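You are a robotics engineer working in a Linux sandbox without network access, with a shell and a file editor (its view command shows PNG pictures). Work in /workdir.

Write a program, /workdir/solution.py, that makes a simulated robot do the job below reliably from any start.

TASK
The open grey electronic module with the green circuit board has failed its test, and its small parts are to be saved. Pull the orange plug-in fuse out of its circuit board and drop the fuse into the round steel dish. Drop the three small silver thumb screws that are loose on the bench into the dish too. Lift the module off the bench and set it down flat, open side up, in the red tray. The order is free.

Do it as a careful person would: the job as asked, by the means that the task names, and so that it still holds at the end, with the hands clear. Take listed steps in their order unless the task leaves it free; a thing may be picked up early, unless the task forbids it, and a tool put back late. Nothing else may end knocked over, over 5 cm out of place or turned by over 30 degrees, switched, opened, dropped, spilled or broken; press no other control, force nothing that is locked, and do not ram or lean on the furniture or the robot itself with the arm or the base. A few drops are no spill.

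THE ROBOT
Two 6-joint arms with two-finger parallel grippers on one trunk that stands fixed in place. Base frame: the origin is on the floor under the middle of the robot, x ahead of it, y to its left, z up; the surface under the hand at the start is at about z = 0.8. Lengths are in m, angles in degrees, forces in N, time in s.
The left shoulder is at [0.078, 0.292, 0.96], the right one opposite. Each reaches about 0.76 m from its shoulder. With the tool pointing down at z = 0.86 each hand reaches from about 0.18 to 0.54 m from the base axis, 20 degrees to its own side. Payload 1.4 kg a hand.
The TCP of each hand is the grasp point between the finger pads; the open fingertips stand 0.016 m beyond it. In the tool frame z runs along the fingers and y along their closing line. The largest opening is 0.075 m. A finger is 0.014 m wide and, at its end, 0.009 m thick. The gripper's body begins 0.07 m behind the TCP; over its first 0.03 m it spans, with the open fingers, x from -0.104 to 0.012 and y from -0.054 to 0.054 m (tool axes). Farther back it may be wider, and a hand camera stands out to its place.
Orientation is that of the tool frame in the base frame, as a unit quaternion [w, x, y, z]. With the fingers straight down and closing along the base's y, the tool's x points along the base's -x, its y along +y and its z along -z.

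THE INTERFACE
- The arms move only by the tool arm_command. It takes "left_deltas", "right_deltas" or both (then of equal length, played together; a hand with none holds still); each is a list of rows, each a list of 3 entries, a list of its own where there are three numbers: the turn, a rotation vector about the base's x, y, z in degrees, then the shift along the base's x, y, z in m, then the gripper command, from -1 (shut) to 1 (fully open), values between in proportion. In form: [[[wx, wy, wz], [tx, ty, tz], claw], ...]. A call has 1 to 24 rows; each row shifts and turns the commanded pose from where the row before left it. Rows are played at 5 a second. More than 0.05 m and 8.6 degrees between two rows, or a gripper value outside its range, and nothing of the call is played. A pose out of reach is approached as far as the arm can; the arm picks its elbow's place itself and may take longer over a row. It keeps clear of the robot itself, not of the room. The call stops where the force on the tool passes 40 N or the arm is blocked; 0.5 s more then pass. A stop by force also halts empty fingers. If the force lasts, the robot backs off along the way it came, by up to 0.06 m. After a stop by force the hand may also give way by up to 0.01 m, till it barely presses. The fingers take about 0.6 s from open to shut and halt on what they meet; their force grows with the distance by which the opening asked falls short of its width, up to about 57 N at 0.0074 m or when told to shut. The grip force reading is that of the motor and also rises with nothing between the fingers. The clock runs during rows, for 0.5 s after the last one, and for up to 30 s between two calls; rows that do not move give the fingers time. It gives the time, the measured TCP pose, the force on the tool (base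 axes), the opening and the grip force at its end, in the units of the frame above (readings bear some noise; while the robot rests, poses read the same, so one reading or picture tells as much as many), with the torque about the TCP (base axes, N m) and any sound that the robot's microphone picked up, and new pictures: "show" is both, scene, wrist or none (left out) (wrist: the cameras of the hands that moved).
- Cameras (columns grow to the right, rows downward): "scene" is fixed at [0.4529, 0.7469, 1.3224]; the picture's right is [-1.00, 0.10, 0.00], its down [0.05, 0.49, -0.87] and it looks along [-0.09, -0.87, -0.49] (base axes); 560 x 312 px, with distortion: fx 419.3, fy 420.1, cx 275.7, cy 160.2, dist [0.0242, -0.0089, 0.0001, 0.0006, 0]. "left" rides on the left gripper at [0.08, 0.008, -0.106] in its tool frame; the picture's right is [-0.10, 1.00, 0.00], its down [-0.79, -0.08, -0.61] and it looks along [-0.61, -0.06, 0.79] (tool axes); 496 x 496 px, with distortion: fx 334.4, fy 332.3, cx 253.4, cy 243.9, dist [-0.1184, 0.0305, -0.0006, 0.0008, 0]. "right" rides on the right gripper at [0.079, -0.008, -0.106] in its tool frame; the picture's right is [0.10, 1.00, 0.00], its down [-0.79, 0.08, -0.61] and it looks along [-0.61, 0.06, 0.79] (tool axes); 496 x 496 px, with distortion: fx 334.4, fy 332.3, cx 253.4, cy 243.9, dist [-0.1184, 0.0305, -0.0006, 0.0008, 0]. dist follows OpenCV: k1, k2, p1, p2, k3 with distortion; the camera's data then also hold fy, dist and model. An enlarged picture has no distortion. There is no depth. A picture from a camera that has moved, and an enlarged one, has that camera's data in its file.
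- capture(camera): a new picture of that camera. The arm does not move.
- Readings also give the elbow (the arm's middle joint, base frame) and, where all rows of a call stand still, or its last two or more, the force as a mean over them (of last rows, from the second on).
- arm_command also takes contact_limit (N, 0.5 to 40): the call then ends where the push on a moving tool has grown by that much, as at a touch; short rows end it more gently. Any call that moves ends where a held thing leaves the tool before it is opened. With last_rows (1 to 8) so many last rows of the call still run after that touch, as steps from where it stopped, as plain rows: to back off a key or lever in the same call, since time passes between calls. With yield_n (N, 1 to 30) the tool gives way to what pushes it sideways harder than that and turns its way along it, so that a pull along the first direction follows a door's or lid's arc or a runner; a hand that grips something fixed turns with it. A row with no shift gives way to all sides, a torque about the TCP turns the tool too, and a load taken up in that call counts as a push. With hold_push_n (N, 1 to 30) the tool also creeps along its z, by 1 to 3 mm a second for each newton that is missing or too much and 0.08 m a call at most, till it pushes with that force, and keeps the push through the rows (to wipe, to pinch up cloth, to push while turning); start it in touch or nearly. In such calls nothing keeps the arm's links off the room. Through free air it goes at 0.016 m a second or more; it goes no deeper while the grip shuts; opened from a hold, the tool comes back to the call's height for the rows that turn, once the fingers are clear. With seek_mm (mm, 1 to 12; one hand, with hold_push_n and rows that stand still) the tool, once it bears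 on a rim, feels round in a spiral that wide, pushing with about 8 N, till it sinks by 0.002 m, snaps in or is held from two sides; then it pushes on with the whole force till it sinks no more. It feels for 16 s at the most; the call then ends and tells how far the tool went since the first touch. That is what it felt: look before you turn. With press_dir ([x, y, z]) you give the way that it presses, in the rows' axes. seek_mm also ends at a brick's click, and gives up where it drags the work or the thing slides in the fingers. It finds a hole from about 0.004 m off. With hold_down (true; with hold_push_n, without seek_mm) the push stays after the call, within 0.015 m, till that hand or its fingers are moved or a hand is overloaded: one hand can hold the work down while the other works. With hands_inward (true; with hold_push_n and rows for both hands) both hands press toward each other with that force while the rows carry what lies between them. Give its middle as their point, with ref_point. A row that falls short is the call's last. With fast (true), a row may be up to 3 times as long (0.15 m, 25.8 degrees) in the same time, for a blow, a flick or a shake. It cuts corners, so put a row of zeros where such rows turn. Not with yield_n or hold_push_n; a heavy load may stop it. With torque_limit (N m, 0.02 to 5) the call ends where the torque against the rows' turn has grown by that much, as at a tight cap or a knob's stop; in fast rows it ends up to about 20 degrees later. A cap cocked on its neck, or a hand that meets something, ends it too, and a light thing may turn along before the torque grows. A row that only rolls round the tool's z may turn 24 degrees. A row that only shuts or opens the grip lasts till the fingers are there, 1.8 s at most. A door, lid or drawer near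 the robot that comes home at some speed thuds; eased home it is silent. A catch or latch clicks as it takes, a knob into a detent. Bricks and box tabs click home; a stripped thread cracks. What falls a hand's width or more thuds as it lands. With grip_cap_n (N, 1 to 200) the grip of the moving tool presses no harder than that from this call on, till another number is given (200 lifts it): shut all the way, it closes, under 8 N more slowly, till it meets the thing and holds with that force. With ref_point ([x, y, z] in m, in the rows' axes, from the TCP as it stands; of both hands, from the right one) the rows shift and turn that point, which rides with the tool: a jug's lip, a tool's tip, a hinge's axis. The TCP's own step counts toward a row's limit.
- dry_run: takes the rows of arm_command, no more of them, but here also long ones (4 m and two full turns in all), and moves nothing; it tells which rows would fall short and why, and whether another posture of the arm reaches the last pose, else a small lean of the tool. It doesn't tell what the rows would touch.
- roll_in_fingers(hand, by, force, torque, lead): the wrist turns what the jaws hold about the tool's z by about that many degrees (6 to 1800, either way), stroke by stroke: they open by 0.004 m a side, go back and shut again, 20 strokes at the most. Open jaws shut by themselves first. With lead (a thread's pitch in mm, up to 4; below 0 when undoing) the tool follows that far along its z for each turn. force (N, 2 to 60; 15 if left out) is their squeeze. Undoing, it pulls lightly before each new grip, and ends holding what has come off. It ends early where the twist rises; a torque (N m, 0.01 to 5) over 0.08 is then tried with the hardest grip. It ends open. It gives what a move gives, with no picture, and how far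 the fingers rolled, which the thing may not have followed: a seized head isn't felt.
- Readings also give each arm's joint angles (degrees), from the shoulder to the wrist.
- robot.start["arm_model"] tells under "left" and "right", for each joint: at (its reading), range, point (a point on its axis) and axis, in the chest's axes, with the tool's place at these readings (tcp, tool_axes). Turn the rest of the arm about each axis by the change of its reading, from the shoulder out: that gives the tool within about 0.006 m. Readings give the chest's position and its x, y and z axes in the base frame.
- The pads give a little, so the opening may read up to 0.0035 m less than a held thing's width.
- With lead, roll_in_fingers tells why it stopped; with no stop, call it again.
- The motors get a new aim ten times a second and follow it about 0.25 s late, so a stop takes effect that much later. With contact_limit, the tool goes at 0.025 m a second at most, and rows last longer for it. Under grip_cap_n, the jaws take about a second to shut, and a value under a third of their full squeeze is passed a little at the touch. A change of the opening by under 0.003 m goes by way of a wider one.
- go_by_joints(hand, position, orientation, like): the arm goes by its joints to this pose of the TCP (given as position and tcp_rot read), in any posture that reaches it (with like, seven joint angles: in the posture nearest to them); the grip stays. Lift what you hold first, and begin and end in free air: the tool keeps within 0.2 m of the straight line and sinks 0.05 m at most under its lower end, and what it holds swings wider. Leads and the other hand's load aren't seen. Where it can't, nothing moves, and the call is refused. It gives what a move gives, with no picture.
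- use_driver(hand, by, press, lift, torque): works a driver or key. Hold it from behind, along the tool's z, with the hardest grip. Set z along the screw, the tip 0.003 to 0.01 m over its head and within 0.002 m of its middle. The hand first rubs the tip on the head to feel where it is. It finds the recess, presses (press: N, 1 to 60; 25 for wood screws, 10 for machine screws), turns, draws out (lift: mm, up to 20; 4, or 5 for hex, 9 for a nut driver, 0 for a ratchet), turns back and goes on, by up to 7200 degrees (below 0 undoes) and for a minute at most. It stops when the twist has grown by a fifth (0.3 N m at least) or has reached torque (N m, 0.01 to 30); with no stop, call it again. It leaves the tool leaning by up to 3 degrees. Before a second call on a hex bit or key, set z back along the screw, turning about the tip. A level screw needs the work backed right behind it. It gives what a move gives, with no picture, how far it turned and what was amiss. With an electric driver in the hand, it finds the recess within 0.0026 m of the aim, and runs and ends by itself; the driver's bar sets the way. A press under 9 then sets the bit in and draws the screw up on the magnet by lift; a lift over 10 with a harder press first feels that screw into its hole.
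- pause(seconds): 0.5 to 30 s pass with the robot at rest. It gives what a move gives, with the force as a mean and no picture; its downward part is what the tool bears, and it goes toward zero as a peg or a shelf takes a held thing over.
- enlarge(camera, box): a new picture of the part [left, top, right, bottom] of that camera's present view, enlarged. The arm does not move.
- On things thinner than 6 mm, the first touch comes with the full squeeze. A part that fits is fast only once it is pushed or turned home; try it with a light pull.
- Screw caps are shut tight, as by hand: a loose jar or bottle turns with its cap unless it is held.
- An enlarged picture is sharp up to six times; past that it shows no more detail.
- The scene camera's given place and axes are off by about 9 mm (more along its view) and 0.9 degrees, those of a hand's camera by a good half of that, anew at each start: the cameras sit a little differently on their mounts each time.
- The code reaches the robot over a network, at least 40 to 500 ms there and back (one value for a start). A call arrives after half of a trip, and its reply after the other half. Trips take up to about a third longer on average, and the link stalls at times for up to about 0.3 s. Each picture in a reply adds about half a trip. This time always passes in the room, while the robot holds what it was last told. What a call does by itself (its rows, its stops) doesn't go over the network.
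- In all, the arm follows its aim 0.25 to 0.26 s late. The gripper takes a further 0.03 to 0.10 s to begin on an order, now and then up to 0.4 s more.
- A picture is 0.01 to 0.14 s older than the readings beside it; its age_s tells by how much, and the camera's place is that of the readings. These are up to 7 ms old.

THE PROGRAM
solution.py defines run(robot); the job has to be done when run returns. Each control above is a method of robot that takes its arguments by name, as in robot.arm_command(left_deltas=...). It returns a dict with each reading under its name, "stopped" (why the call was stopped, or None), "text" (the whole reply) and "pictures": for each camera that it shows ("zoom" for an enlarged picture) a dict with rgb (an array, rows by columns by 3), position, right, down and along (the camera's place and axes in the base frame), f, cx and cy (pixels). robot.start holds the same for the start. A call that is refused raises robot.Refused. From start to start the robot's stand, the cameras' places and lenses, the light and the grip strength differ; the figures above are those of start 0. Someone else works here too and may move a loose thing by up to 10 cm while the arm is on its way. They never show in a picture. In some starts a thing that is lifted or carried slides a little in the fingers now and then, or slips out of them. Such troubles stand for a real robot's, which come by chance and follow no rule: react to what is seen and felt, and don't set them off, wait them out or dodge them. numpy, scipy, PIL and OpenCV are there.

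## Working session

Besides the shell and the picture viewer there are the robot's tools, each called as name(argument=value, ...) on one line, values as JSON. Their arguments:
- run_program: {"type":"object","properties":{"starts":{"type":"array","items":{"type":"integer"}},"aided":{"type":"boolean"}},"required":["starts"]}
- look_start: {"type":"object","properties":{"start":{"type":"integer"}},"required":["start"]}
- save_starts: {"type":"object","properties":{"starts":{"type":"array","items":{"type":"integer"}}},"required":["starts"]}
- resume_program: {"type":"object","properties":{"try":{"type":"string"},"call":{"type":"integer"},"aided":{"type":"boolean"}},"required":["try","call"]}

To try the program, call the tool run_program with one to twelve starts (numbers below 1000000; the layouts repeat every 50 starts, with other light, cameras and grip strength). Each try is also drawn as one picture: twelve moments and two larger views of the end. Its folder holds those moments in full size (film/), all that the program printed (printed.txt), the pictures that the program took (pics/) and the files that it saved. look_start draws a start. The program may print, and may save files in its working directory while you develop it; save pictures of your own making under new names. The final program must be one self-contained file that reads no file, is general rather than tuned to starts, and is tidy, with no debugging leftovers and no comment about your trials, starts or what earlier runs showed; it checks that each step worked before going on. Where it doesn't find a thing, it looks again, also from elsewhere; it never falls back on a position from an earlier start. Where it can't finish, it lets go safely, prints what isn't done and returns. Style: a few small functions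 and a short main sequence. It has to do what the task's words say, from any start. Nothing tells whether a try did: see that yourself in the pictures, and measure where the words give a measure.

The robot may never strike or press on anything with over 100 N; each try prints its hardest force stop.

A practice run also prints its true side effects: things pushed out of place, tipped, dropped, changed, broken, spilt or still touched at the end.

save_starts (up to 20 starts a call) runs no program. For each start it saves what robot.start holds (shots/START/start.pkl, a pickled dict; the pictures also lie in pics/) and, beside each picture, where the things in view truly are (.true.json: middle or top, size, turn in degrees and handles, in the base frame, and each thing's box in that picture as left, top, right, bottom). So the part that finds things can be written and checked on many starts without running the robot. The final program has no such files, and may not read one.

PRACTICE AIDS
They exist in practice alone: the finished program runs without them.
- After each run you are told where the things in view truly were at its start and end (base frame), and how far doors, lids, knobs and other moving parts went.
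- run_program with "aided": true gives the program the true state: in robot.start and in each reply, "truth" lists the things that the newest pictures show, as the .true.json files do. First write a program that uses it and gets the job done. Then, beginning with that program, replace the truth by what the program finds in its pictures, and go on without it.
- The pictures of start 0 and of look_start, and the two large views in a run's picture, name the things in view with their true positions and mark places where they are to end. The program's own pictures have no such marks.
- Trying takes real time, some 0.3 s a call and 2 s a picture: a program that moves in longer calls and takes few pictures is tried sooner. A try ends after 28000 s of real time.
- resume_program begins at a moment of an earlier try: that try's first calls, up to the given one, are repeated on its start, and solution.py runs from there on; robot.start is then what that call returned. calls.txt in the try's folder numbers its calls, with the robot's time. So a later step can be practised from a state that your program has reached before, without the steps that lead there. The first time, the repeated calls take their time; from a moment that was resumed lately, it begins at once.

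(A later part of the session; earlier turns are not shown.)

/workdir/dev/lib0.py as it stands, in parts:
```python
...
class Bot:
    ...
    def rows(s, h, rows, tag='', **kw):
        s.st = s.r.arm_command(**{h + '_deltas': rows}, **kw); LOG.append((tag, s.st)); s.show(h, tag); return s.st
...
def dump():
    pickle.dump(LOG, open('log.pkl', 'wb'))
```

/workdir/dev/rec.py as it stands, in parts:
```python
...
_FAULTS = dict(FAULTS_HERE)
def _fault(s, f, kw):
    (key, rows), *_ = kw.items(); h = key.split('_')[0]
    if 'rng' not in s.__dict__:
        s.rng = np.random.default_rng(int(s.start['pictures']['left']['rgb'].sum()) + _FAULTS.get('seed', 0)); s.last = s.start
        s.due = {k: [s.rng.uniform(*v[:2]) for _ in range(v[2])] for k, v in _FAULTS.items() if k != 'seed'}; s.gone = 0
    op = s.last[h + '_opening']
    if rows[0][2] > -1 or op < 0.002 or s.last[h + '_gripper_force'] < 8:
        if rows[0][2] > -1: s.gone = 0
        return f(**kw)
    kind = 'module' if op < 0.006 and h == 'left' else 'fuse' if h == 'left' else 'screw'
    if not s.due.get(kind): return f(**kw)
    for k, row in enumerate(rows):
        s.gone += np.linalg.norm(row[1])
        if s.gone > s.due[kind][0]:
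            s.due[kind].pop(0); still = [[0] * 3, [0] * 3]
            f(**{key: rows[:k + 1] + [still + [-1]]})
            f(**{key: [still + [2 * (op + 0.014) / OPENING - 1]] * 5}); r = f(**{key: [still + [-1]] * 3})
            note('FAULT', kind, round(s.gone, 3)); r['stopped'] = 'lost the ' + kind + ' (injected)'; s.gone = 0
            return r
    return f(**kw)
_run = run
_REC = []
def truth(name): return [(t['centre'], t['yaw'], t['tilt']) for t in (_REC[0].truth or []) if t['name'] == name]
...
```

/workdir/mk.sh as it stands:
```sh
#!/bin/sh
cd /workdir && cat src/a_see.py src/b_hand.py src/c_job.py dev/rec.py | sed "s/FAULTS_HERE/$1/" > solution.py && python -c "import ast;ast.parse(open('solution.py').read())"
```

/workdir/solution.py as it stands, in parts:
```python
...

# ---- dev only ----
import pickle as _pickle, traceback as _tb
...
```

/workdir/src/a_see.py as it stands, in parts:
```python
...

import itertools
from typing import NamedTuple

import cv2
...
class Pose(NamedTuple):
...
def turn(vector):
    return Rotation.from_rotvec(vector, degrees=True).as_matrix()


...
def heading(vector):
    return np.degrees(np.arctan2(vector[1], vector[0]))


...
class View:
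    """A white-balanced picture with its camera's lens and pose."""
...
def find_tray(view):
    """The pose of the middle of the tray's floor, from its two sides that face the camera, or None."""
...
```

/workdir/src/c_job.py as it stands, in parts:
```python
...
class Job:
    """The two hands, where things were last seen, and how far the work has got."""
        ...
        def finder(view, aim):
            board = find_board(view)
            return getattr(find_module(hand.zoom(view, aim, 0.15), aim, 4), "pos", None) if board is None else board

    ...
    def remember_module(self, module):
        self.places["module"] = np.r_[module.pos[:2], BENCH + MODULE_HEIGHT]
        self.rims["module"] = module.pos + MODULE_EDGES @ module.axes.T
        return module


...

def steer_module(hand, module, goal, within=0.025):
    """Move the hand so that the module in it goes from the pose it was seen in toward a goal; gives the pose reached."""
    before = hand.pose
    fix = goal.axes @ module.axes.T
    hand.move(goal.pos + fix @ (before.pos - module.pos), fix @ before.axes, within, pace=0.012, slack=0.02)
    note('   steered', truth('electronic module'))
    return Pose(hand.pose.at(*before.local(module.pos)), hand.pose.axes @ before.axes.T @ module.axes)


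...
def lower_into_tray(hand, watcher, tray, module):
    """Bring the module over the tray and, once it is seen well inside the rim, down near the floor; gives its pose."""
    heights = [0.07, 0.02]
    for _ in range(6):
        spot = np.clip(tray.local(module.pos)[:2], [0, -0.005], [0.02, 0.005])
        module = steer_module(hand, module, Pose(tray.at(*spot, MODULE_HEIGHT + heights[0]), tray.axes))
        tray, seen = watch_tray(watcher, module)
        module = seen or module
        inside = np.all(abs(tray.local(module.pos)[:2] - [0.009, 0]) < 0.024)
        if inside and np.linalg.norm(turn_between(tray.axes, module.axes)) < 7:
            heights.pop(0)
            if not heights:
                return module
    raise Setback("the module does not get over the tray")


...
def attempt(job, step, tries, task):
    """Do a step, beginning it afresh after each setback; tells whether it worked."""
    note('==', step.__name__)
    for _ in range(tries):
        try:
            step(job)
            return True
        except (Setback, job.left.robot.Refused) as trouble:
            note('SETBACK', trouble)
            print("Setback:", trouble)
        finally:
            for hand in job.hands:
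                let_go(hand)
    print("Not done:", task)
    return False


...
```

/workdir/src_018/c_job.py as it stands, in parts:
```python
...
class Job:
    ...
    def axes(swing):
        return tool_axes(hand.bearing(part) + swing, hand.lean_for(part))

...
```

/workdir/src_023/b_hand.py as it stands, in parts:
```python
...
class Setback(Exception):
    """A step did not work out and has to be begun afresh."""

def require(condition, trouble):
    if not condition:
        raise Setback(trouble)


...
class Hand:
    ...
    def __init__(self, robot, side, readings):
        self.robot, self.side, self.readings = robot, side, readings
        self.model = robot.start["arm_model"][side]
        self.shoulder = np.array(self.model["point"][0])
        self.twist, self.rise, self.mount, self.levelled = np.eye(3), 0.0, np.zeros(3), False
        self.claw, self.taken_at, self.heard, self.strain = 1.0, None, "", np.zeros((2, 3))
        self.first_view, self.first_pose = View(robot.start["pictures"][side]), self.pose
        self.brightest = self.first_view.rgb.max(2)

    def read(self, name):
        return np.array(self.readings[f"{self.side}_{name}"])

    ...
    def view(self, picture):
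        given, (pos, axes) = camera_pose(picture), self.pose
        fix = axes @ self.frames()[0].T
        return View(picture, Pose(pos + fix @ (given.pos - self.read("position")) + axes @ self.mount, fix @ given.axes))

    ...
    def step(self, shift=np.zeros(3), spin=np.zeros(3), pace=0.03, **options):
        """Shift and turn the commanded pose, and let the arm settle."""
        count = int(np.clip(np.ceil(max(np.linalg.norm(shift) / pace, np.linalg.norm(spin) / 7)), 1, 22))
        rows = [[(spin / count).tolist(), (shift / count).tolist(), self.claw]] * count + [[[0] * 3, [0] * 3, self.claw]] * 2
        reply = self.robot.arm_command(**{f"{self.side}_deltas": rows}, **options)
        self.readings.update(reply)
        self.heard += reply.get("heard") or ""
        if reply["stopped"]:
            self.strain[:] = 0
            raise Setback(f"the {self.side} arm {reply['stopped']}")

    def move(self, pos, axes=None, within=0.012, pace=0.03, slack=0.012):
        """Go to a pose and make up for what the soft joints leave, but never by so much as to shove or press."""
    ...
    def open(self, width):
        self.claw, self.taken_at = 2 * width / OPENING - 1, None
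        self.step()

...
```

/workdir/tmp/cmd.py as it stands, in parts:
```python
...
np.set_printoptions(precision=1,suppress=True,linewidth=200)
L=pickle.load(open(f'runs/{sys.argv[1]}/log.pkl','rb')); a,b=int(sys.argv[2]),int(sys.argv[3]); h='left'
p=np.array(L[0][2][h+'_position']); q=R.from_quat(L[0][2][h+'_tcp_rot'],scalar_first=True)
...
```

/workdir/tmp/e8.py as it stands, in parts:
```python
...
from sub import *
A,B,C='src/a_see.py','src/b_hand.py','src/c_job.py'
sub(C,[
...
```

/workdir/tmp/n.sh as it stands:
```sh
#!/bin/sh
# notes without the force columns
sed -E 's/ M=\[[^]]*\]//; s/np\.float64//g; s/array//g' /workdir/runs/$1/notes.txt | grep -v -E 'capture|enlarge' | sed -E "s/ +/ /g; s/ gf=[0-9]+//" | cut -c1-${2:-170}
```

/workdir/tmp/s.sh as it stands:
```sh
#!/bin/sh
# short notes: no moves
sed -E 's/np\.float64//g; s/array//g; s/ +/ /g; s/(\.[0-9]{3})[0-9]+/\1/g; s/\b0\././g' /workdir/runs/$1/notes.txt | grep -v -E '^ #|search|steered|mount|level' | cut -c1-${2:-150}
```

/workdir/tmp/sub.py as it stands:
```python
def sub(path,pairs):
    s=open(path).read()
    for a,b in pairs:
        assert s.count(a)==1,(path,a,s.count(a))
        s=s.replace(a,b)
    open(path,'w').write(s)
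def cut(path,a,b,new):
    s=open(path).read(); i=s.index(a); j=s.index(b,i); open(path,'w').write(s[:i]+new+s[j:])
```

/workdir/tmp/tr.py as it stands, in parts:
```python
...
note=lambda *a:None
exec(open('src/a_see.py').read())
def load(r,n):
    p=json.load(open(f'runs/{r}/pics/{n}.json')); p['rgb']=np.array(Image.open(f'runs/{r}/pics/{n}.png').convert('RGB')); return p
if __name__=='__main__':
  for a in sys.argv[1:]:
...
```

```bash
cd /workdir; python - <<'E'
import sys; sys.path.insert(0,'tmp')
from sub import *
sub('src/a_see.py',[('import itertools\n','import itertools\nfrom contextlib import suppress\n')])
sub('src/b_hand.py',[('''def require(condition''','''class Stall(Setback):
    """The arm has stuck short of its aim, as it may when it is loaded at full stretch."""


def require(condition'''),('''            raise Setback(f"the {self.side} arm {reply['stopped']}")''','''            raise (Stall if "blocked" in reply["stopped"] else Setback)(f"the {self.side} arm {reply['stopped']}")''')])
sub('src/c_job.py',[('''def steer_module(hand, module, goal, within=0.025):''','''def steer_module(hand, module, goal, within=0.025, excused=()):'''),
('''    hand.move(goal.pos + fix @ (before.pos - module.pos), fix @ before.axes, within, pace=0.012, slack=0.02)
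''','''    with suppress(*excused):
        hand.move(goal.pos + fix @ (before.pos - module.pos), fix @ before.axes, within, pace=0.012, slack=0.02)
'''),('''MODULE_HEIGHT + heights[0]), tray.axes))''','''MODULE_HEIGHT + heights[0]), tray.axes), excused=[Stall])''')])
E
cat > tmp/replay.py <<'E'
"""Replay logs with the code they ran, and collect the views given to a finder."""
import sys,pickle,glob,os,io,contextlib,numpy as np
from multiprocessing import Pool
def grab(args):
    run,fn=args
    log=pickle.load(open(run+'/log.pkl','rb')); src=open(run+'/solution.py').read().split('# ---- dev only')[0]
    g={'note':lambda *a:None,'truth':lambda n:[], '__name__':'m'}; exec(src,g); out=[]; state={'i':0}
    class End(BaseException): pass
    class Rb:
        start=log[0][2]
        class Refused(Exception): pass
        def __getattr__(s,n):
            def call(**kw):
                state['i']+=1
                if state['i']>=len(log) or log[state['i']][0]!=n: raise End()
                return log[state['i']][2]
            return call
    old=g[fn]
    def hook(view,*a,**k):
        r=old(view,*a,**k); out.append((run,state['i'],log[state['i']][2]['pictures'],(view.pos,view.axes),[tuple(x) if isinstance(x,tuple) else x for x in a],k,None if r is None else tuple(r))); return r
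    g[fn]=hook
    try:
        with contextlib.redirect_stdout(io.StringIO()): g['run'](Rb())
    except End: pass
    except Exception as e: print(run,repr(e))
    return out
if __name__=='__main__':
    runs=[r for p in sys.argv[2:] for r in sorted(glob.glob(f'runs/{p}*')) if os.path.exists(r+'/log.pkl')]
    with Pool(4) as p: res=sum(p.map(grab,[(r,sys.argv[1]) for r in runs]),[])
    pickle.dump(res,open(f'tmp/{sys.argv[1]}.pkl','wb')); print(len(runs),len(res))
E
nproc; time OMP_NUM_THREADS=1 python tmp/replay.py find_tray 017 018 019 02
python - <<'E'
import pickle,numpy as np
note=lambda *a:None
exec(open('src/a_see.py').read())
n=0
for run,i,pics,pose,a,k,old in pickle.load(open('tmp/find_tray.pkl','rb')):
    new=find_tray(View(list(pics.values())[0],Pose(*pose)))
    if (old is None)!=(new is None) or (new and np.linalg.norm(new.pos-old[0])>1e-4): print(run,i,old and (old[0].round(3),heading(old[1][:,0])),new and (new.pos.round(3),heading(new.axes[:,0])))
    elif new is None: print('both none',run,i)
    n+=1
print(n)
E
```

```text
2
31 247
247
real	7m12.088s
user	13m0.133s
sys	0m39.862s
```

```bash
cd /workdir; ./mk.sh
```

```text
(no output)
```

run_program(starts=[40,41,42,43,46], aided=true)

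```text
start 40: the program ran to its end; ended at 305 s after 180 calls; force stops 0; side effects: none; picture: runs/025_start40/film.png
truly, at the start (base frame, m): electronic module middle [0.488, 0.17, 0.83], turned -90.0 degrees; plug-in fuse middle [0.496, 0.13, 0.828], turned -90.0 degrees; steel parts dish middle [0.48, -0.04, 0.821], turned -90.0 degrees; lid thumb screw middle [0.43, -0.17, 0.813], turned -90.0 degrees; lid thumb screw middle [0.51, -0.18, 0.813], turned -90.0 degrees; lid thumb screw middle [0.59, -0.16, 0.813], turned -90.0 degrees; reject tray middle [0.73, 0.07, 0.82], turned -90.0 degrees; left bench drawer middle [0.47, -0.15, 0.675], slid to 0.0 (shut 0.0, open 0.36)
truly, at the end (base frame, m): electronic module middle [0.723, 0.076, 0.834], turned -89.0 degrees; plug-in fuse middle [0.488, -0.051, 0.819], turned -146.0 degrees; steel parts dish middle [0.48, -0.04, 0.821], turned -90.0 degrees; lid thumb screw middle [0.462, -0.049, 0.827], turned -34.0 degrees; lid thumb screw middle [0.492, -0.018, 0.82], turned 89.0 degrees; lid thumb screw middle [0.523, -0.02, 0.82], turned -61.0 degrees; reject tray middle [0.73, 0.07, 0.82], turned -90.0 degrees; left bench drawer middle [0.47, -0.15, 0.675], slid to 0.0 (shut 0.0, open 0.36)
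truly, parts that move: left bench drawer slides from 0 (shut) to 360 (open) mm: 0 at the start, 0 to 0 on the way, 0 at the end; contact pins slides from 0 (shut) to 2 (open) mm: -0 at the start, -0 to -0 on the way, -0 at the end; bench scale tare button slides from 0 (shut) to 2 (open) mm: -0 at the start, -0 to -0 on the way, -0 at the end

start 41: the program ran to its end; ended at 265 s after 173 calls; force stops 0; side effects: none; picture: runs/025_start41/film.png
truly, at the start (base frame, m): electronic module middle [0.388, 0.17, 0.83], turned -90.0 degrees; plug-in fuse middle [0.396, 0.13, 0.828], turned -90.0 degrees; steel parts dish middle [0.38, -0.04, 0.821], turned -90.0 degrees; lid thumb screw middle [0.33, -0.17, 0.813], turned -90.0 degrees; lid thumb screw middle [0.41, -0.18, 0.813], turned -90.0 degrees; lid thumb screw middle [0.49, -0.16, 0.813], turned -90.0 degrees; reject tray middle [0.63, 0.07, 0.82], turned -90.0 degrees; left bench drawer middle [0.37, -0.15, 0.675], slid to 0.0 (shut 0.0, open 0.36)
truly, at the end (base frame, m): electronic module middle [0.619, 0.075, 0.834], turned -89.0 degrees; plug-in fuse middle [0.368, -0.027, 0.819], turned -141.0 degrees; steel parts dish middle [0.38, -0.04, 0.821], turned -90.0 degrees; lid thumb screw middle [0.382, -0.057, 0.827], turned 35.0 degrees; lid thumb screw middle [0.384, -0.034, 0.821], turned -70.0 degrees; lid thumb screw middle [0.365, -0.053, 0.827], turned -117.0 degrees; reject tray middle [0.63, 0.07, 0.82], turned -90.0 degrees; red nest clamp middle [0.61, -0.579, 1.022], turned to 95.0 degrees (shut -2.0, open 95.0)
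truly, parts that move: left bench drawer slides from 0 (shut) to 360 (open) mm: 0 at the start, 0 to 0 on the way, 0 at the end; red nest clamp turns from -2 (shut) to 95 (open) degrees: 95 at the start, 95 to 95 on the way, 95 at the end; contact pins slides from 0 (shut) to 2 (open) mm: -0 at the start, -0 to -0 on the way, -0 at the end; bench scale tare button slides from 0 (shut) to 2 (open) mm: -0 at the start, -0 to -0 on the way, -0 at the end

start 42: the program ran to its end; ended at 312 s after 173 calls; force stops 0; side effects: none; picture: runs/025_start42/film.png
truly, at the start (base frame, m): electronic module middle [0.438, 0.17, 0.83], turned -90.0 degrees; plug-in fuse middle [0.446, 0.13, 0.828], turned -90.0 degrees; steel parts dish middle [0.43, -0.04, 0.821], turned -90.0 degrees; lid thumb screw middle [0.38, -0.17, 0.813], turned -90.0 degrees; lid thumb screw middle [0.46, -0.18, 0.813], turned -90.0 degrees; lid thumb screw middle [0.54, -0.16, 0.813], turned -90.0 degrees; reject tray middle [0.68, 0.07, 0.82], turned -90.0 degrees; left bench drawer middle [0.42, -0.15, 0.675], slid to 0.0 (shut 0.0, open 0.36)
truly, at the end (base frame, m): electronic module middle [0.669, 0.074, 0.834], turned -88.0 degrees; plug-in fuse middle [0.439, -0.046, 0.819], turned -132.0 degrees; steel parts dish middle [0.43, -0.04, 0.821], turned -90.0 degrees; lid thumb screw middle [0.39, -0.069, 0.82], turned -58.0 degrees; lid thumb screw middle [0.407, -0.08, 0.82], turned -61.0 degrees; lid thumb screw middle [0.435, -0.043, 0.83], turned -95.0 degrees; reject tray middle [0.68, 0.07, 0.82], turned -90.0 degrees; left bench drawer middle [0.42, -0.15, 0.675], slid to 0.0 (shut 0.0, open 0.36)
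truly, parts that move: left bench drawer slides from 0 (shut) to 360 (open) mm: 0 at the start, 0 to 0 on the way, 0 at the end; red nest clamp turns from -2 (shut) to 95 (open) degrees: 95 at the start, 95 to 95 on the way, 95 at the end; contact pins slides from 0 (shut) to 2 (open) mm: -0 at the start, -0 to -0 on the way, -0 at the end; bench scale tare button slides from 0 (shut) to 2 (open) mm: -0 at the start, -0 to -0 on the way, -0 at the end

start 43: the program ran to its end; ended at 248 s after 179 calls; force stops 0; side effects: none; picture: runs/025_start43/film.png
truly, at the start (base frame, m): electronic module middle [0.488, 0.17, 0.83], turned -90.0 degrees; plug-in fuse middle [0.496, 0.13, 0.828], turned -90.0 degrees; steel parts dish middle [0.48, -0.04, 0.821], turned -90.0 degrees; lid thumb screw middle [0.43, -0.17, 0.813], turned -90.0 degrees; lid thumb screw middle [0.51, -0.18, 0.813], turned -90.0 degrees; lid thumb screw middle [0.59, -0.16, 0.813], turned -90.0 degrees; reject tray middle [0.73, 0.07, 0.82], turned -90.0 degrees; left bench drawer middle [0.47, -0.15, 0.675], slid to 0.0 (shut 0.0, open 0.36)
truly, at the end (base frame, m): electronic module middle [0.722, 0.077, 0.834], turned -89.0 degrees; plug-in fuse middle [0.479, -0.05, 0.819], turned -129.0 degrees; steel parts dish middle [0.48, -0.04, 0.821], turned -90.0 degrees; lid thumb screw middle [0.49, -0.028, 0.823], turned -56.0 degrees; lid thumb screw middle [0.523, -0.047, 0.82], turned -42.0 degrees; lid thumb screw middle [0.525, -0.03, 0.82], turned 98.0 degrees; reject tray middle [0.73, 0.07, 0.82], turned -90.0 degrees; left bench drawer middle [0.47, -0.15, 0.675], slid to 0.0 (shut 0.0, open 0.36)
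truly, parts that move: left bench drawer slides from 0 (shut) to 360 (open) mm: 0 at the start, 0 to 0 on the way, 0 at the end; contact pins slides from 0 (shut) to 2 (open) mm: -0 at the start, -0 to -0 on the way, -0 at the end; bench scale tare button slides from 0 (shut) to 2 (open) mm: -0 at the start, -0 to -0 on the way, -0 at the end

start 46: the program ran to its end; ended at 248 s after 174 calls; force stops 0; side effects: none; picture: runs/025_start46/film.png
truly, at the start (base frame, m): electronic module middle [0.388, 0.17, 0.83], turned -90.0 degrees; plug-in fuse middle [0.396, 0.13, 0.828], turned -90.0 degrees; steel parts dish middle [0.38, -0.04, 0.821], turned -90.0 degrees; lid thumb screw middle [0.33, -0.17, 0.813], turned -90.0 degrees; lid thumb screw middle [0.41, -0.18, 0.813], turned -90.0 degrees; lid thumb screw middle [0.49, -0.16, 0.813], turned -90.0 degrees; reject tray middle [0.63, 0.07, 0.82], turned -90.0 degrees; red nest clamp middle [0.61, -0.579, 1.022], turned to 95.0 degrees (shut -2.0, open 95.0); ink pad middle [0.81, -0.215, 0.808], turned -90.0 degrees; record card middle [0.53, -0.71, 0.8], turned -87.0 degrees
truly, at the end (base frame, m): electronic module middle [0.627, 0.075, 0.834], turned -89.0 degrees; plug-in fuse middle [0.368, -0.032, 0.819], turned -140.0 degrees; steel parts dish middle [0.38, -0.04, 0.821], turned -90.0 degrees; lid thumb screw middle [0.384, -0.052, 0.82], turned -62.0 degrees; lid thumb screw middle [0.384, -0.039, 0.821], turned -54.0 degrees; lid thumb screw middle [0.404, -0.032, 0.82], turned -154.0 degrees; reject tray middle [0.63, 0.07, 0.82], turned -90.0 degrees; red nest clamp middle [0.61, -0.579, 1.022], turned to 95.0 degrees (shut -2.0, open 95.0)
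truly, parts that move: red nest clamp turns from -2 (shut) to 95 (open) degrees: 95 at the start, 95 to 95 on the way, 95 at the end; left bench drawer slides from 0 (shut) to 360 (open) mm: 0 at the start, 0 to 0 on the way, 0 at the end; contact pins slides from 0 (shut) to 2 (open) mm: -0 at the start, -0 to -0 on the way, -0 at the end; bench scale tare button slides from 0 (shut) to 2 (open) mm: -0 at the start, -0 to -0 on the way, -0 at the end
```

```bash
cd /workdir; sh tmp/n.sh 025_start40 200 | sed -n '/== stow_module/,/== save_loose/p' | tail -22; for s in 42 43; do sh tmp/s.sh 025_start$s | sed -n '/== save_fuse/,/== stow/p'; done
```

```text
 #85 t=150 L d=[0.0, -0.0, 68.0] p=[481.5, 255.8, 904.7] rv=[0.0, -54.3, 1.2] F=[1.6, 0.2, -7.9] op=3.9 
 #86 t=152 L d=[8.0, -2.0, 20.0] p=[489.3, 254.5, 920.3] rv=[-0.1, -56.1, 1.3] F=[-0.7, -0.2, -8.1] op=3.9 
 steered [([0.487, 0.17, 0.891], -90.0, 1)]
 #87 t=157 L d=[241.0, -94.0, 8.0] p=[735.4, 162.6, 925.0] rv=[-1.2, -57.6, -0.5] F=[-18.6, 5.1, -6.2] op=3.9 
 steered [([0.723, 0.085, 0.873], -92.0, 3)]
 track 3 1.2 [0.7577 0.0792 0.923 ] [ 0.5 -0.8 -2.7]
 watch tray [0.7465 0.0679 0.803 ] -0.5 module [0.011 0.0114 0.12 ] [ 0.5 -0.8 -2.2] [([0.73, 0.083, 0.896], -92.0, 2)]
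 #90 t=161 L d=[-3.0, -7.0, -40.0] p=[731.1, 154.3, 871.0] rv=[-0.6, -56.6, 1.7] F=[14.6, -3.8, -4.8] op=3.9 
 steered [([0.729, 0.075, 0.837], -90.0, 1)]
 track 3 0.8 [0.7591 0.072 0.8613] [ 0.4 1. -0.5]
 watch tray [0.7466 0.068 0.803 ] -0.5 module [0.0124 0.004 0.0583] [ 0.4 0.9 -0. ] [([0.729, 0.075, 0.837], -90.0, 1)]
 #93 t=164 L d=[0.0, 0.0, -1.0] p=[731.4, 154.2, 870.4] rv=[-0.5, -56.7, 1.8] F=[11.3, -3.5, -5.1] op=3.9 
 #94 t=166 L d=[-18.0, 6.0, -27.0] p=[723.5, 155.9, 869.7] rv=[-0.4, -55.3, 2.0] F=[9.4, -2.8, -3.6] op=3.9 
 down [([0.722, 0.076, 0.837], -89.0, 2)]
 #95 t=168 L d=[0.0, 0.0, 0.0] p=[724.5, 155.4, 873.6] rv=[-0.4, -55.7, 2.0] F=[7.8, -1.6, -2.9] op=24.9 
 #96 t=170 L d=[-10.0, 0.0, 60.0] p=[720.1, 151.8, 947.8] rv=[-1.3, -57.8, 2.3] F=[0.8, 0.2, -1.5] op=24.9 
 #97 t=172 L d=[-6.0, 4.0, -14.0] p=[715.4, 153.7, 944.2] rv=[-0.8, -56.2, 2.3] F=[2.5, -0.3, -1.2] op=24.9 
 #98 t=177 L d=[-440.0, 190.0, 61.0] p=[275.1, 343.4, 1011.1] rv=[-0.9, -18.4, 0.6] F=[1.1, -0.9, 1.7] op=24.9 
 track 4 0.9 [0.754 0.074 0.8585] [-0.6 0.3 -0.1]
 watch tray [0.7468 0.0678 0.803 ] -0.5 module [0.0071 0.0063 0.0555] [-0.6 0.4 0.4] [([0.723, 0.076, 0.834], -89.0, 0)]
 #101 t=182 R d=[-220.0, -291.0, -81.0] p=[269.9, -340.8, 1016.5] rv=[3.8, -20.6, -2.1] F=[2.1, 0.7, 2.3] op=0.1 
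== save_loose_parts
== save_fuse
 module right [.455 .181 .857] [-.020 -.001 2.278 ] [([.438, .17, .83], -90.0, 0)]
 track 3 .4 [.455 .176 .861] [-. -.8 1.9]
 track 2 30.3 [.465 .170 .856] [ .4 2.1 -4.5]
 track 1 .0 [.454 .176 .861] [-. -.8 1.9]
 hold [ .441 -.007 3.751] [([.438, .17, .83], -90.0, 0)]
 module left [.456 .164 .860] [-.087 -.005 -1.627 ] [([.438, .17, .83], -90.0, 0)]
 track 2 .0 [.455 .166 .860] [-.1 -. -1.6]
 track 2 .1 [.455 .168 .860] [-.1 . -1.3]
 after [([.438, .168, .83], -90.0, 0)] [([.452, .125, .891], -90.0, 2)]
 dish [ .434 -.054 .842] [ .434 -.048 .842]
== stow_module
== save_fuse
 module right [.509 .175 .859] [ .034 -.038 .725] [([.488, .17, .83], -90.0, 0)]
 track 3 .2 [.509 .171 .860] [-.5 -. -. ]
 track 2 .0 [.508 .171 .860] [-.5 -.1 -.2]
 hold [-.004 -.089 2.764] [([.488, .17, .83], -90.0, 0)]
 module left [.505 .168 .86 ] [ .143 .122 -1.001] [([.488, .17, .83], -90.0, 0)]
 track 2 .2 [.503 .170 .861] [ .2 .1 -.7]
 track 2 .1 [.502 .169 .862 ] [ .3 . -.7]
 after [([.488, .17, .83], -90.0, 0)] [([.498, .129, .896], -90.0, 1)]
 dish [ .484 -.034 .842] [ .48 -.052 .842]
== stow_module
```

```bash
cd /workdir; python - <<'E'
import sys; sys.path.insert(0,'tmp')
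from sub import *
sub('dev/rec.py',[('''for k, v in _FAULTS.items() if k != 'seed'}; s.gone = 0
''','''for k, v in _FAULTS.items() if k not in ('seed', 'stall')}; s.gone = 0
        s.cp = np.array(s.start['left_position']); s.cq = Rotation.from_quat(s.start['left_tcp_rot'], scalar_first=True); s.stall = s.rng.integers(1, 3) if 'stall' in _FAULTS else 0; s.far = 0
    if s.stall and h == 'left':
        for w, t, c in rows: s.cp = s.cp + t; s.cq = Rotation.from_rotvec(w, degrees=True) * s.cq
        if rows[0][2] == -1 and s.cp[0] > 0.6:
            s.far += 1
            if s.far == s.stall:
                r = f(**kw); d = np.array(r['left_position']) - s.cp; w = (Rotation.from_quat(r['left_tcp_rot'], scalar_first=True) * s.cq.inv()).as_rotvec(degrees=True)
                r = f(left_deltas=[[(w / 2).tolist(), (d / 2).tolist(), -1]] * 2); r['stopped'] = 'was blocked (injected)'; note('FAULT stall', s.stall, d); s.stall = 0
                return r
''')])
E
./mk.sh "stall=1"
```

```text
(no output)
```

run_program(starts=[40,43,42,41], aided=true)

```text
start 40: the program ran to its end; ended at 320 s after 190 calls; force stops 0; side effects: none; picture: runs/026_start40/film.png
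truly, at the start (base frame, m): electronic module middle [0.488, 0.17, 0.83], turned -90.0 degrees; plug-in fuse middle [0.496, 0.13, 0.828], turned -90.0 degrees; steel parts dish middle [0.48, -0.04, 0.821], turned -90.0 degrees; lid thumb screw middle [0.43, -0.17, 0.813], turned -90.0 degrees; lid thumb screw middle [0.51, -0.18, 0.813], turned -90.0 degrees; lid thumb screw middle [0.59, -0.16, 0.813], turned -90.0 degrees; reject tray middle [0.73, 0.07, 0.82], turned -90.0 degrees; left bench drawer middle [0.47, -0.15, 0.675], slid to 0.0 (shut 0.0, open 0.36)
truly, at the end (base frame, m): electronic module middle [0.717, 0.077, 0.834], turned -90.0 degrees; plug-in fuse middle [0.487, -0.055, 0.819], turned -130.0 degrees; steel parts dish middle [0.48, -0.04, 0.821], turned -90.0 degrees; lid thumb screw middle [0.467, -0.041, 0.827], turned -69.0 degrees; lid thumb screw middle [0.494, -0.013, 0.82], turned -118.0 degrees; lid thumb screw middle [0.496, -0.028, 0.827], turned -29.0 degrees; reject tray middle [0.73, 0.07, 0.82], turned -90.0 degrees; left bench drawer middle [0.47, -0.15, 0.675], slid to 0.0 (shut 0.0, open 0.36)
truly, parts that move: left bench drawer slides from 0 (shut) to 360 (open) mm: 0 at the start, 0 to 0 on the way, 0 at the end; contact pins slides from 0 (shut) to 2 (open) mm: -0 at the start, -0 to -0 on the way, -0 at the end; bench scale tare button slides from 0 (shut) to 2 (open) mm: -0 at the start, -0 to -0 on the way, -0 at the end

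start 43: the program ran to its end; ended at 246 s after 181 calls; force stops 0; side effects: none; picture: runs/026_start43/film.png
truly, at the start (base frame, m): electronic module middle [0.488, 0.17, 0.83], turned -90.0 degrees; plug-in fuse middle [0.496, 0.13, 0.828], turned -90.0 degrees; steel parts dish middle [0.48, -0.04, 0.821], turned -90.0 degrees; lid thumb screw middle [0.43, -0.17, 0.813], turned -90.0 degrees; lid thumb screw middle [0.51, -0.18, 0.813], turned -90.0 degrees; lid thumb screw middle [0.59, -0.16, 0.813], turned -90.0 degrees; reject tray middle [0.73, 0.07, 0.82], turned -90.0 degrees; left bench drawer middle [0.47, -0.15, 0.675], slid to 0.0 (shut 0.0, open 0.36)
truly, at the end (base frame, m): electronic module middle [0.714, 0.078, 0.834], turned -90.0 degrees; plug-in fuse middle [0.482, -0.043, 0.819], turned -129.0 degrees; steel parts dish middle [0.48, -0.04, 0.821], turned -90.0 degrees; lid thumb screw middle [0.485, -0.062, 0.82], turned 88.0 degrees; lid thumb screw middle [0.435, -0.028, 0.82], turned 90.0 degrees; lid thumb screw middle [0.508, -0.03, 0.827], turned -57.0 degrees; reject tray middle [0.73, 0.07, 0.82], turned -90.0 degrees; left bench drawer middle [0.47, -0.15, 0.675], slid to 0.0 (shut 0.0, open 0.36)
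truly, parts that move: left bench drawer slides from 0 (shut) to 360 (open) mm: 0 at the start, 0 to 0 on the way, 0 at the end; contact pins slides from 0 (shut) to 2 (open) mm: -0 at the start, -0 to -0 on the way, -0 at the end; bench scale tare button slides from 0 (shut) to 2 (open) mm: -0 at the start, -0 to -0 on the way, -0 at the end

start 42: the program ran to its end; ended at 316 s after 176 calls; force stops 0; side effects: none; picture: runs/026_start42/film.png
truly, at the start (base frame, m): electronic module middle [0.438, 0.17, 0.83], turned -90.0 degrees; plug-in fuse middle [0.446, 0.13, 0.828], turned -90.0 degrees; steel parts dish middle [0.43, -0.04, 0.821], turned -90.0 degrees; lid thumb screw middle [0.38, -0.17, 0.813], turned -90.0 degrees; lid thumb screw middle [0.46, -0.18, 0.813], turned -90.0 degrees; lid thumb screw middle [0.54, -0.16, 0.813], turned -90.0 degrees; reject tray middle [0.68, 0.07, 0.82], turned -90.0 degrees; left bench drawer middle [0.42, -0.15, 0.675], slid to 0.0 (shut 0.0, open 0.36)
truly, at the end (base frame, m): electronic module middle [0.666, 0.076, 0.834], turned -89.0 degrees; plug-in fuse middle [0.443, -0.052, 0.819], turned -132.0 degrees; steel parts dish middle [0.43, -0.04, 0.821], turned -90.0 degrees; lid thumb screw middle [0.395, -0.06, 0.82], turned 104.0 degrees; lid thumb screw middle [0.413, -0.016, 0.82], turned 142.0 degrees; lid thumb screw middle [0.434, -0.026, 0.82], turned -67.0 degrees; reject tray middle [0.68, 0.07, 0.82], turned -90.0 degrees; left bench drawer middle [0.42, -0.15, 0.675], slid to 0.0 (shut 0.0, open 0.36)
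truly, parts that move: left bench drawer slides from 0 (shut) to 360 (open) mm: 0 at the start, 0 to 0 on the way, 0 at the end; contact pins slides from 0 (shut) to 2 (open) mm: -0 at the start, -0 to -0 on the way, -0 at the end; bench scale tare button slides from 0 (shut) to 2 (open) mm: -0 at the start, -0 to -0 on the way, -0 at the end; red nest clamp turns from -2 (shut) to 95 (open) degrees: 95 at the start, 95 to 95 on the way, 95 at the end

start 41: the program ran to its end; ended at 262 s after 173 calls; force stops 0; side effects: none; picture: runs/026_start41/film.png
truly, at the start (base frame, m): electronic module middle [0.388, 0.17, 0.83], turned -90.0 degrees; plug-in fuse middle [0.396, 0.13, 0.828], turned -90.0 degrees; steel parts dish middle [0.38, -0.04, 0.821], turned -90.0 degrees; lid thumb screw middle [0.33, -0.17, 0.813], turned -90.0 degrees; lid thumb screw middle [0.41, -0.18, 0.813], turned -90.0 degrees; lid thumb screw middle [0.49, -0.16, 0.813], turned -90.0 degrees; reject tray middle [0.63, 0.07, 0.82], turned -90.0 degrees; left bench drawer middle [0.37, -0.15, 0.675], slid to 0.0 (shut 0.0, open 0.36)
truly, at the end (base frame, m): electronic module middle [0.617, 0.079, 0.834], turned -90.0 degrees; plug-in fuse middle [0.366, -0.028, 0.819], turned -139.0 degrees; steel parts dish middle [0.38, -0.04, 0.821], turned -90.0 degrees; lid thumb screw middle [0.36, -0.079, 0.82], turned -25.0 degrees; lid thumb screw middle [0.388, -0.038, 0.82], turned -50.0 degrees; lid thumb screw middle [0.371, -0.059, 0.827], turned 0.0 degrees; reject tray middle [0.63, 0.07, 0.82], turned -90.0 degrees; red nest clamp middle [0.61, -0.579, 1.022], turned to 95.0 degrees (shut -2.0, open 95.0)
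truly, parts that move: left bench drawer slides from 0 (shut) to 360 (open) mm: 0 at the start, 0 to 0 on the way, 0 at the end; red nest clamp turns from -2 (shut) to 95 (open) degrees: 95 at the start, 95 to 95 on the way, 95 at the end; contact pins slides from 0 (shut) to 2 (open) mm: -0 at the start, -0 to -0 on the way, -0 at the end; bench scale tare button slides from 0 (shut) to 2 (open) mm: -0 at the start, -0 to -0 on the way, -0 at the end
```

```bash
cd /workdir; for s in 40 43 42 41; do echo == $s; sh tmp/n.sh 026_start$s 170 | sed -n '/FAULT/,/ down /p' | grep -v track; done
```

```text
== 40
FAULT stall 1 [-0.0172 0.0091 -0.0419]
 #89 t=163 L d=[243.0, -94.0, 8.0] p=[719.3, 171.1, 890.0] rv=[2.0, -51.4, -1.9] F=[13.0, -2.7, -4.1] op=3.7 {'stopped': 'was blocked (injected)'}
 steered [([0.711, 0.092, 0.852], -92.0, 7)]
 watch tray [0.7482 0.0681 0.803 ] -0.5 module [-0.0049 0.0196 0.0735] [ 3.8 6.1 -2.2] [([0.71, 0.092, 0.851], -92.0, 7)]
 #92 t=167 L d=[1.0, -15.0, 49.0] p=[720.8, 157.9, 915.7] rv=[0.7, -55.2, 1.3] F=[8.7, -1.3, -5.2] op=3.7 
 steered [([0.719, 0.078, 0.879], -90.0, 3)]
 watch tray [0.7482 0.068 0.803 ] -0.5 module [0.0026 0.0078 0.1022] [1.4 2. 0.2] [([0.719, 0.078, 0.879], -90.0, 3)]
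 #95 t=171 L d=[0.0, -3.0, -25.0] p=[717.4, 156.1, 886.2] rv=[0.1, -56.9, 1.7] F=[12.2, -2.2, -4.6] op=3.7 
 steered [([0.717, 0.077, 0.851], -90.0, 2)]
 watch tray [0.7481 0.068 0.803 ] -0.5 module [-0.0005 0.0056 0.0743] [0.8 0.7 0.2] [([0.717, 0.076, 0.851], -90.0, 2)]
 #98 t=174 L d=[0.0, 0.0, -17.0] p=[717.7, 155.6, 875.6] rv=[0.0, -57.4, 1.8] F=[7.1, -1.3, -4.9] op=3.7 
 down [([0.718, 0.076, 0.841], -90.0, 2)]
== 43
FAULT stall 1 [-0.0263 0.014 -0.0436]
 #87 t=130 L d=[238.0, -92.0, 6.0] p=[705.2, 176.2, 873.0] rv=[4.0, -48.3, -1.7] F=[4.7, -1.5, -5.2] op=3.6 {'stopped': 'was blocked (injected)'}
 steered [([0.694, 0.092, 0.847], -90.0, 7)]
 watch tray [0.7441 0.07 0.803 ] 0.0 module [-0.0242 0.0208 0.0722] [3. 6.7 0.8] [([0.692, 0.093, 0.849], -90.0, 8)]
 #90 t=132 L d=[25.0, -15.0, 51.0] p=[720.6, 171.1, 913.1] rv=[3.8, -51.7, -2.1] F=[1.5, 0.2, -3.4] op=3.6 {'left hand out of reach, approached as far as the arm can': 'r
 steered [([0.717, 0.087, 0.899], -90.0, 3)]
 watch tray [0.7426 0.0707 0.803 ] 0.5 module [-0.0014 0.0157 0.1225] [ 2.6 1.6 -0.1] [([0.715, 0.087, 0.896], -90.0, 3)]
 #93 t=135 L d=[1.0, -11.0, -47.0] p=[715.5, 162.8, 855.2] rv=[1.8, -52.2, -0.7] F=[-17.3, 4.7, -4.4] op=3.6 
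 steered [([0.71, 0.079, 0.842], -90.0, 1)]
 watch tray [0.7436 0.0698 0.803 ] 0.0 module [-0.0085 0.0086 0.0683] [0.2 1. 0.6] [([0.71, 0.079, 0.843], -90.0, 1)]
 #96 t=137 L d=[0.0, 0.0, -11.0] p=[717.7, 162.3, 854.3] rv=[1.7, -53.0, -0.7] F=[0.6, 0.6, -2.6] op=3.6 
 down [([0.713, 0.078, 0.842], -90.0, 1)]
== 42
FAULT stall 1 [-0.0172 0.0138 -0.0397]
 #78 t=153 L d=[225.0, -82.0, 6.0] p=[657.2, 186.0, 886.7] rv=[3.8, -42.1, -0.7] F=[-10.4, 1.8, -4.5] op=3.9 {'stopped': 'was blocked (injected)'}
 steered [([0.654, 0.101, 0.863], -88.0, 7)]
 watch tray [0.6864 0.0782 0.803 ] 2.5 module [-0.0116 0.0302 0.0837] [2.5 5.9 1.2] [([0.653, 0.101, 0.862], -88.0, 7)]
 #81 t=158 L d=[14.0, -24.0, 41.0] p=[669.1, 167.5, 912.6] rv=[2.0, -46.2, -0.8] F=[-7.1, 2.9, -6.8] op=3.9 
 steered [([0.666, 0.083, 0.89], -89.0, 3)]
 watch tray [0.6864 0.0781 0.803 ] 2.5 module [-0.0011 0.0129 0.1135] [1.1 1.9 0.5] [([0.666, 0.083, 0.89], -89.0, 3)]
 #84 t=162 L d=[2.0, -8.0, -35.0] p=[668.4, 160.6, 873.6] rv=[1.2, -47.4, -0.8] F=[4.0, -0.8, -4.5] op=3.9 
 steered [([0.665, 0.076, 0.851], -89.0, 2)]
 watch tray [0.6871 0.0778 0.803 ] 2.0 module [-0.0034 0.0061 0.0755] [0.5 0.7 0.7] [([0.665, 0.076, 0.851], -89.0, 2)]
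 #87 t=166 L d=[0.0, 0.0, -18.0] p=[669.3, 159.7, 865.3] rv=[0.9, -48.3, -0.8] F=[-0.8, 0.1, -3.4] op=3.9 
 down [([0.666, 0.075, 0.844], -89.0, 1)]
== 41
FAULT stall 1 [-0.0165 0.0139 -0.0324]
 #80 t=135 L d=[240.0, -93.0, 5.0] p=[621.4, 176.0, 886.4] rv=[-0.8, -34.1, -2.6] F=[8.3, -2.8, -2.2] op=3.7 {'stopped': 'was blocked (injected)'}
 steered [([0.612, 0.089, 0.87], -92.0, 5)]
 watch tray [0.6439 0.0694 0.803 ] -1.5 module [-0.0045 0.0178 0.0935] [ 2.6 4.3 -2.2] [([0.612, 0.089, 0.869], -92.0, 5)]
 #83 t=138 L d=[1.0, -14.0, -19.0] p=[620.0, 166.4, 851.4] rv=[-1.9, -37.0, 0.3] F=[8.8, -0.4, -5.4] op=3.7 
 steered [([0.615, 0.079, 0.837], -90.0, 1)]
 watch tray [0.6438 0.0694 0.803 ] -1.5 module [-0.0037 0.0087 0.0618] [0.4 1.6 0.1] [([0.615, 0.079, 0.837], -90.0, 1)]
 #86 t=140 L d=[0.0, 0.0, -5.0] p=[621.1, 165.8, 850.2] rv=[-2.0, -37.4, 0.3] F=[7.7, -1.3, -3.3] op=3.7 
 down [([0.616, 0.078, 0.836], -90.0, 1)]
```

```bash
cd /workdir; python - <<'E'
import sys; sys.path.insert(0,'tmp')
from sub import *
sub('dev/rec.py',[("('seed', 'stall')","('seed', 'stall', 'moved')"),('''_run = run
''','''if 'moved' in _FAULTS:
    _M = {}
    def _off(job, kind, nth):
        if job.first_stand is None: return np.zeros(3)
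        rng = _M.setdefault('rng', np.random.default_rng(int(job.left.first_view.rgb.sum()) + _FAULTS['moved']))
        _M[kind] = _M.get(kind, 0) + 1
        if _M[kind] not in nth: return np.zeros(3)
        d = turn([0, 0, rng.uniform(0, 360)]) @ [rng.uniform(0.04, 0.1), 0, 0]; note('FAULT moved', kind, d); return d
    _sm, _st, _fl, _dd = Job.survey_module, Job.survey_tray, find_loose_part, drop_in_dish
    def _sm2(job, hand, least=3):
        m = _sm(job, hand, least); return job.remember_module(Pose(m.pos + _off(job, 'module', (1, 4)), m.axes))
    def _st2(job, hand):
        t = _st(job, hand); return Pose(t.pos + _off(job, 'tray', (2,)), t.axes)
    def find_loose_part(job, l):
        p = _fl(job, l); return p and (p[0], p[1], p[2] + _off(job, 'screw', (1,)))
    def drop_in_dish(job, hand):
        job.places['dish'] = job.places['dish'] + _off(job, 'dish', (1, 3)); _dd(job, hand)
    Job.survey_module, Job.survey_tray = _sm2, _st2
_run = run
''')])
E
./mk.sh "moved=1"
```

```text
(no output)
```

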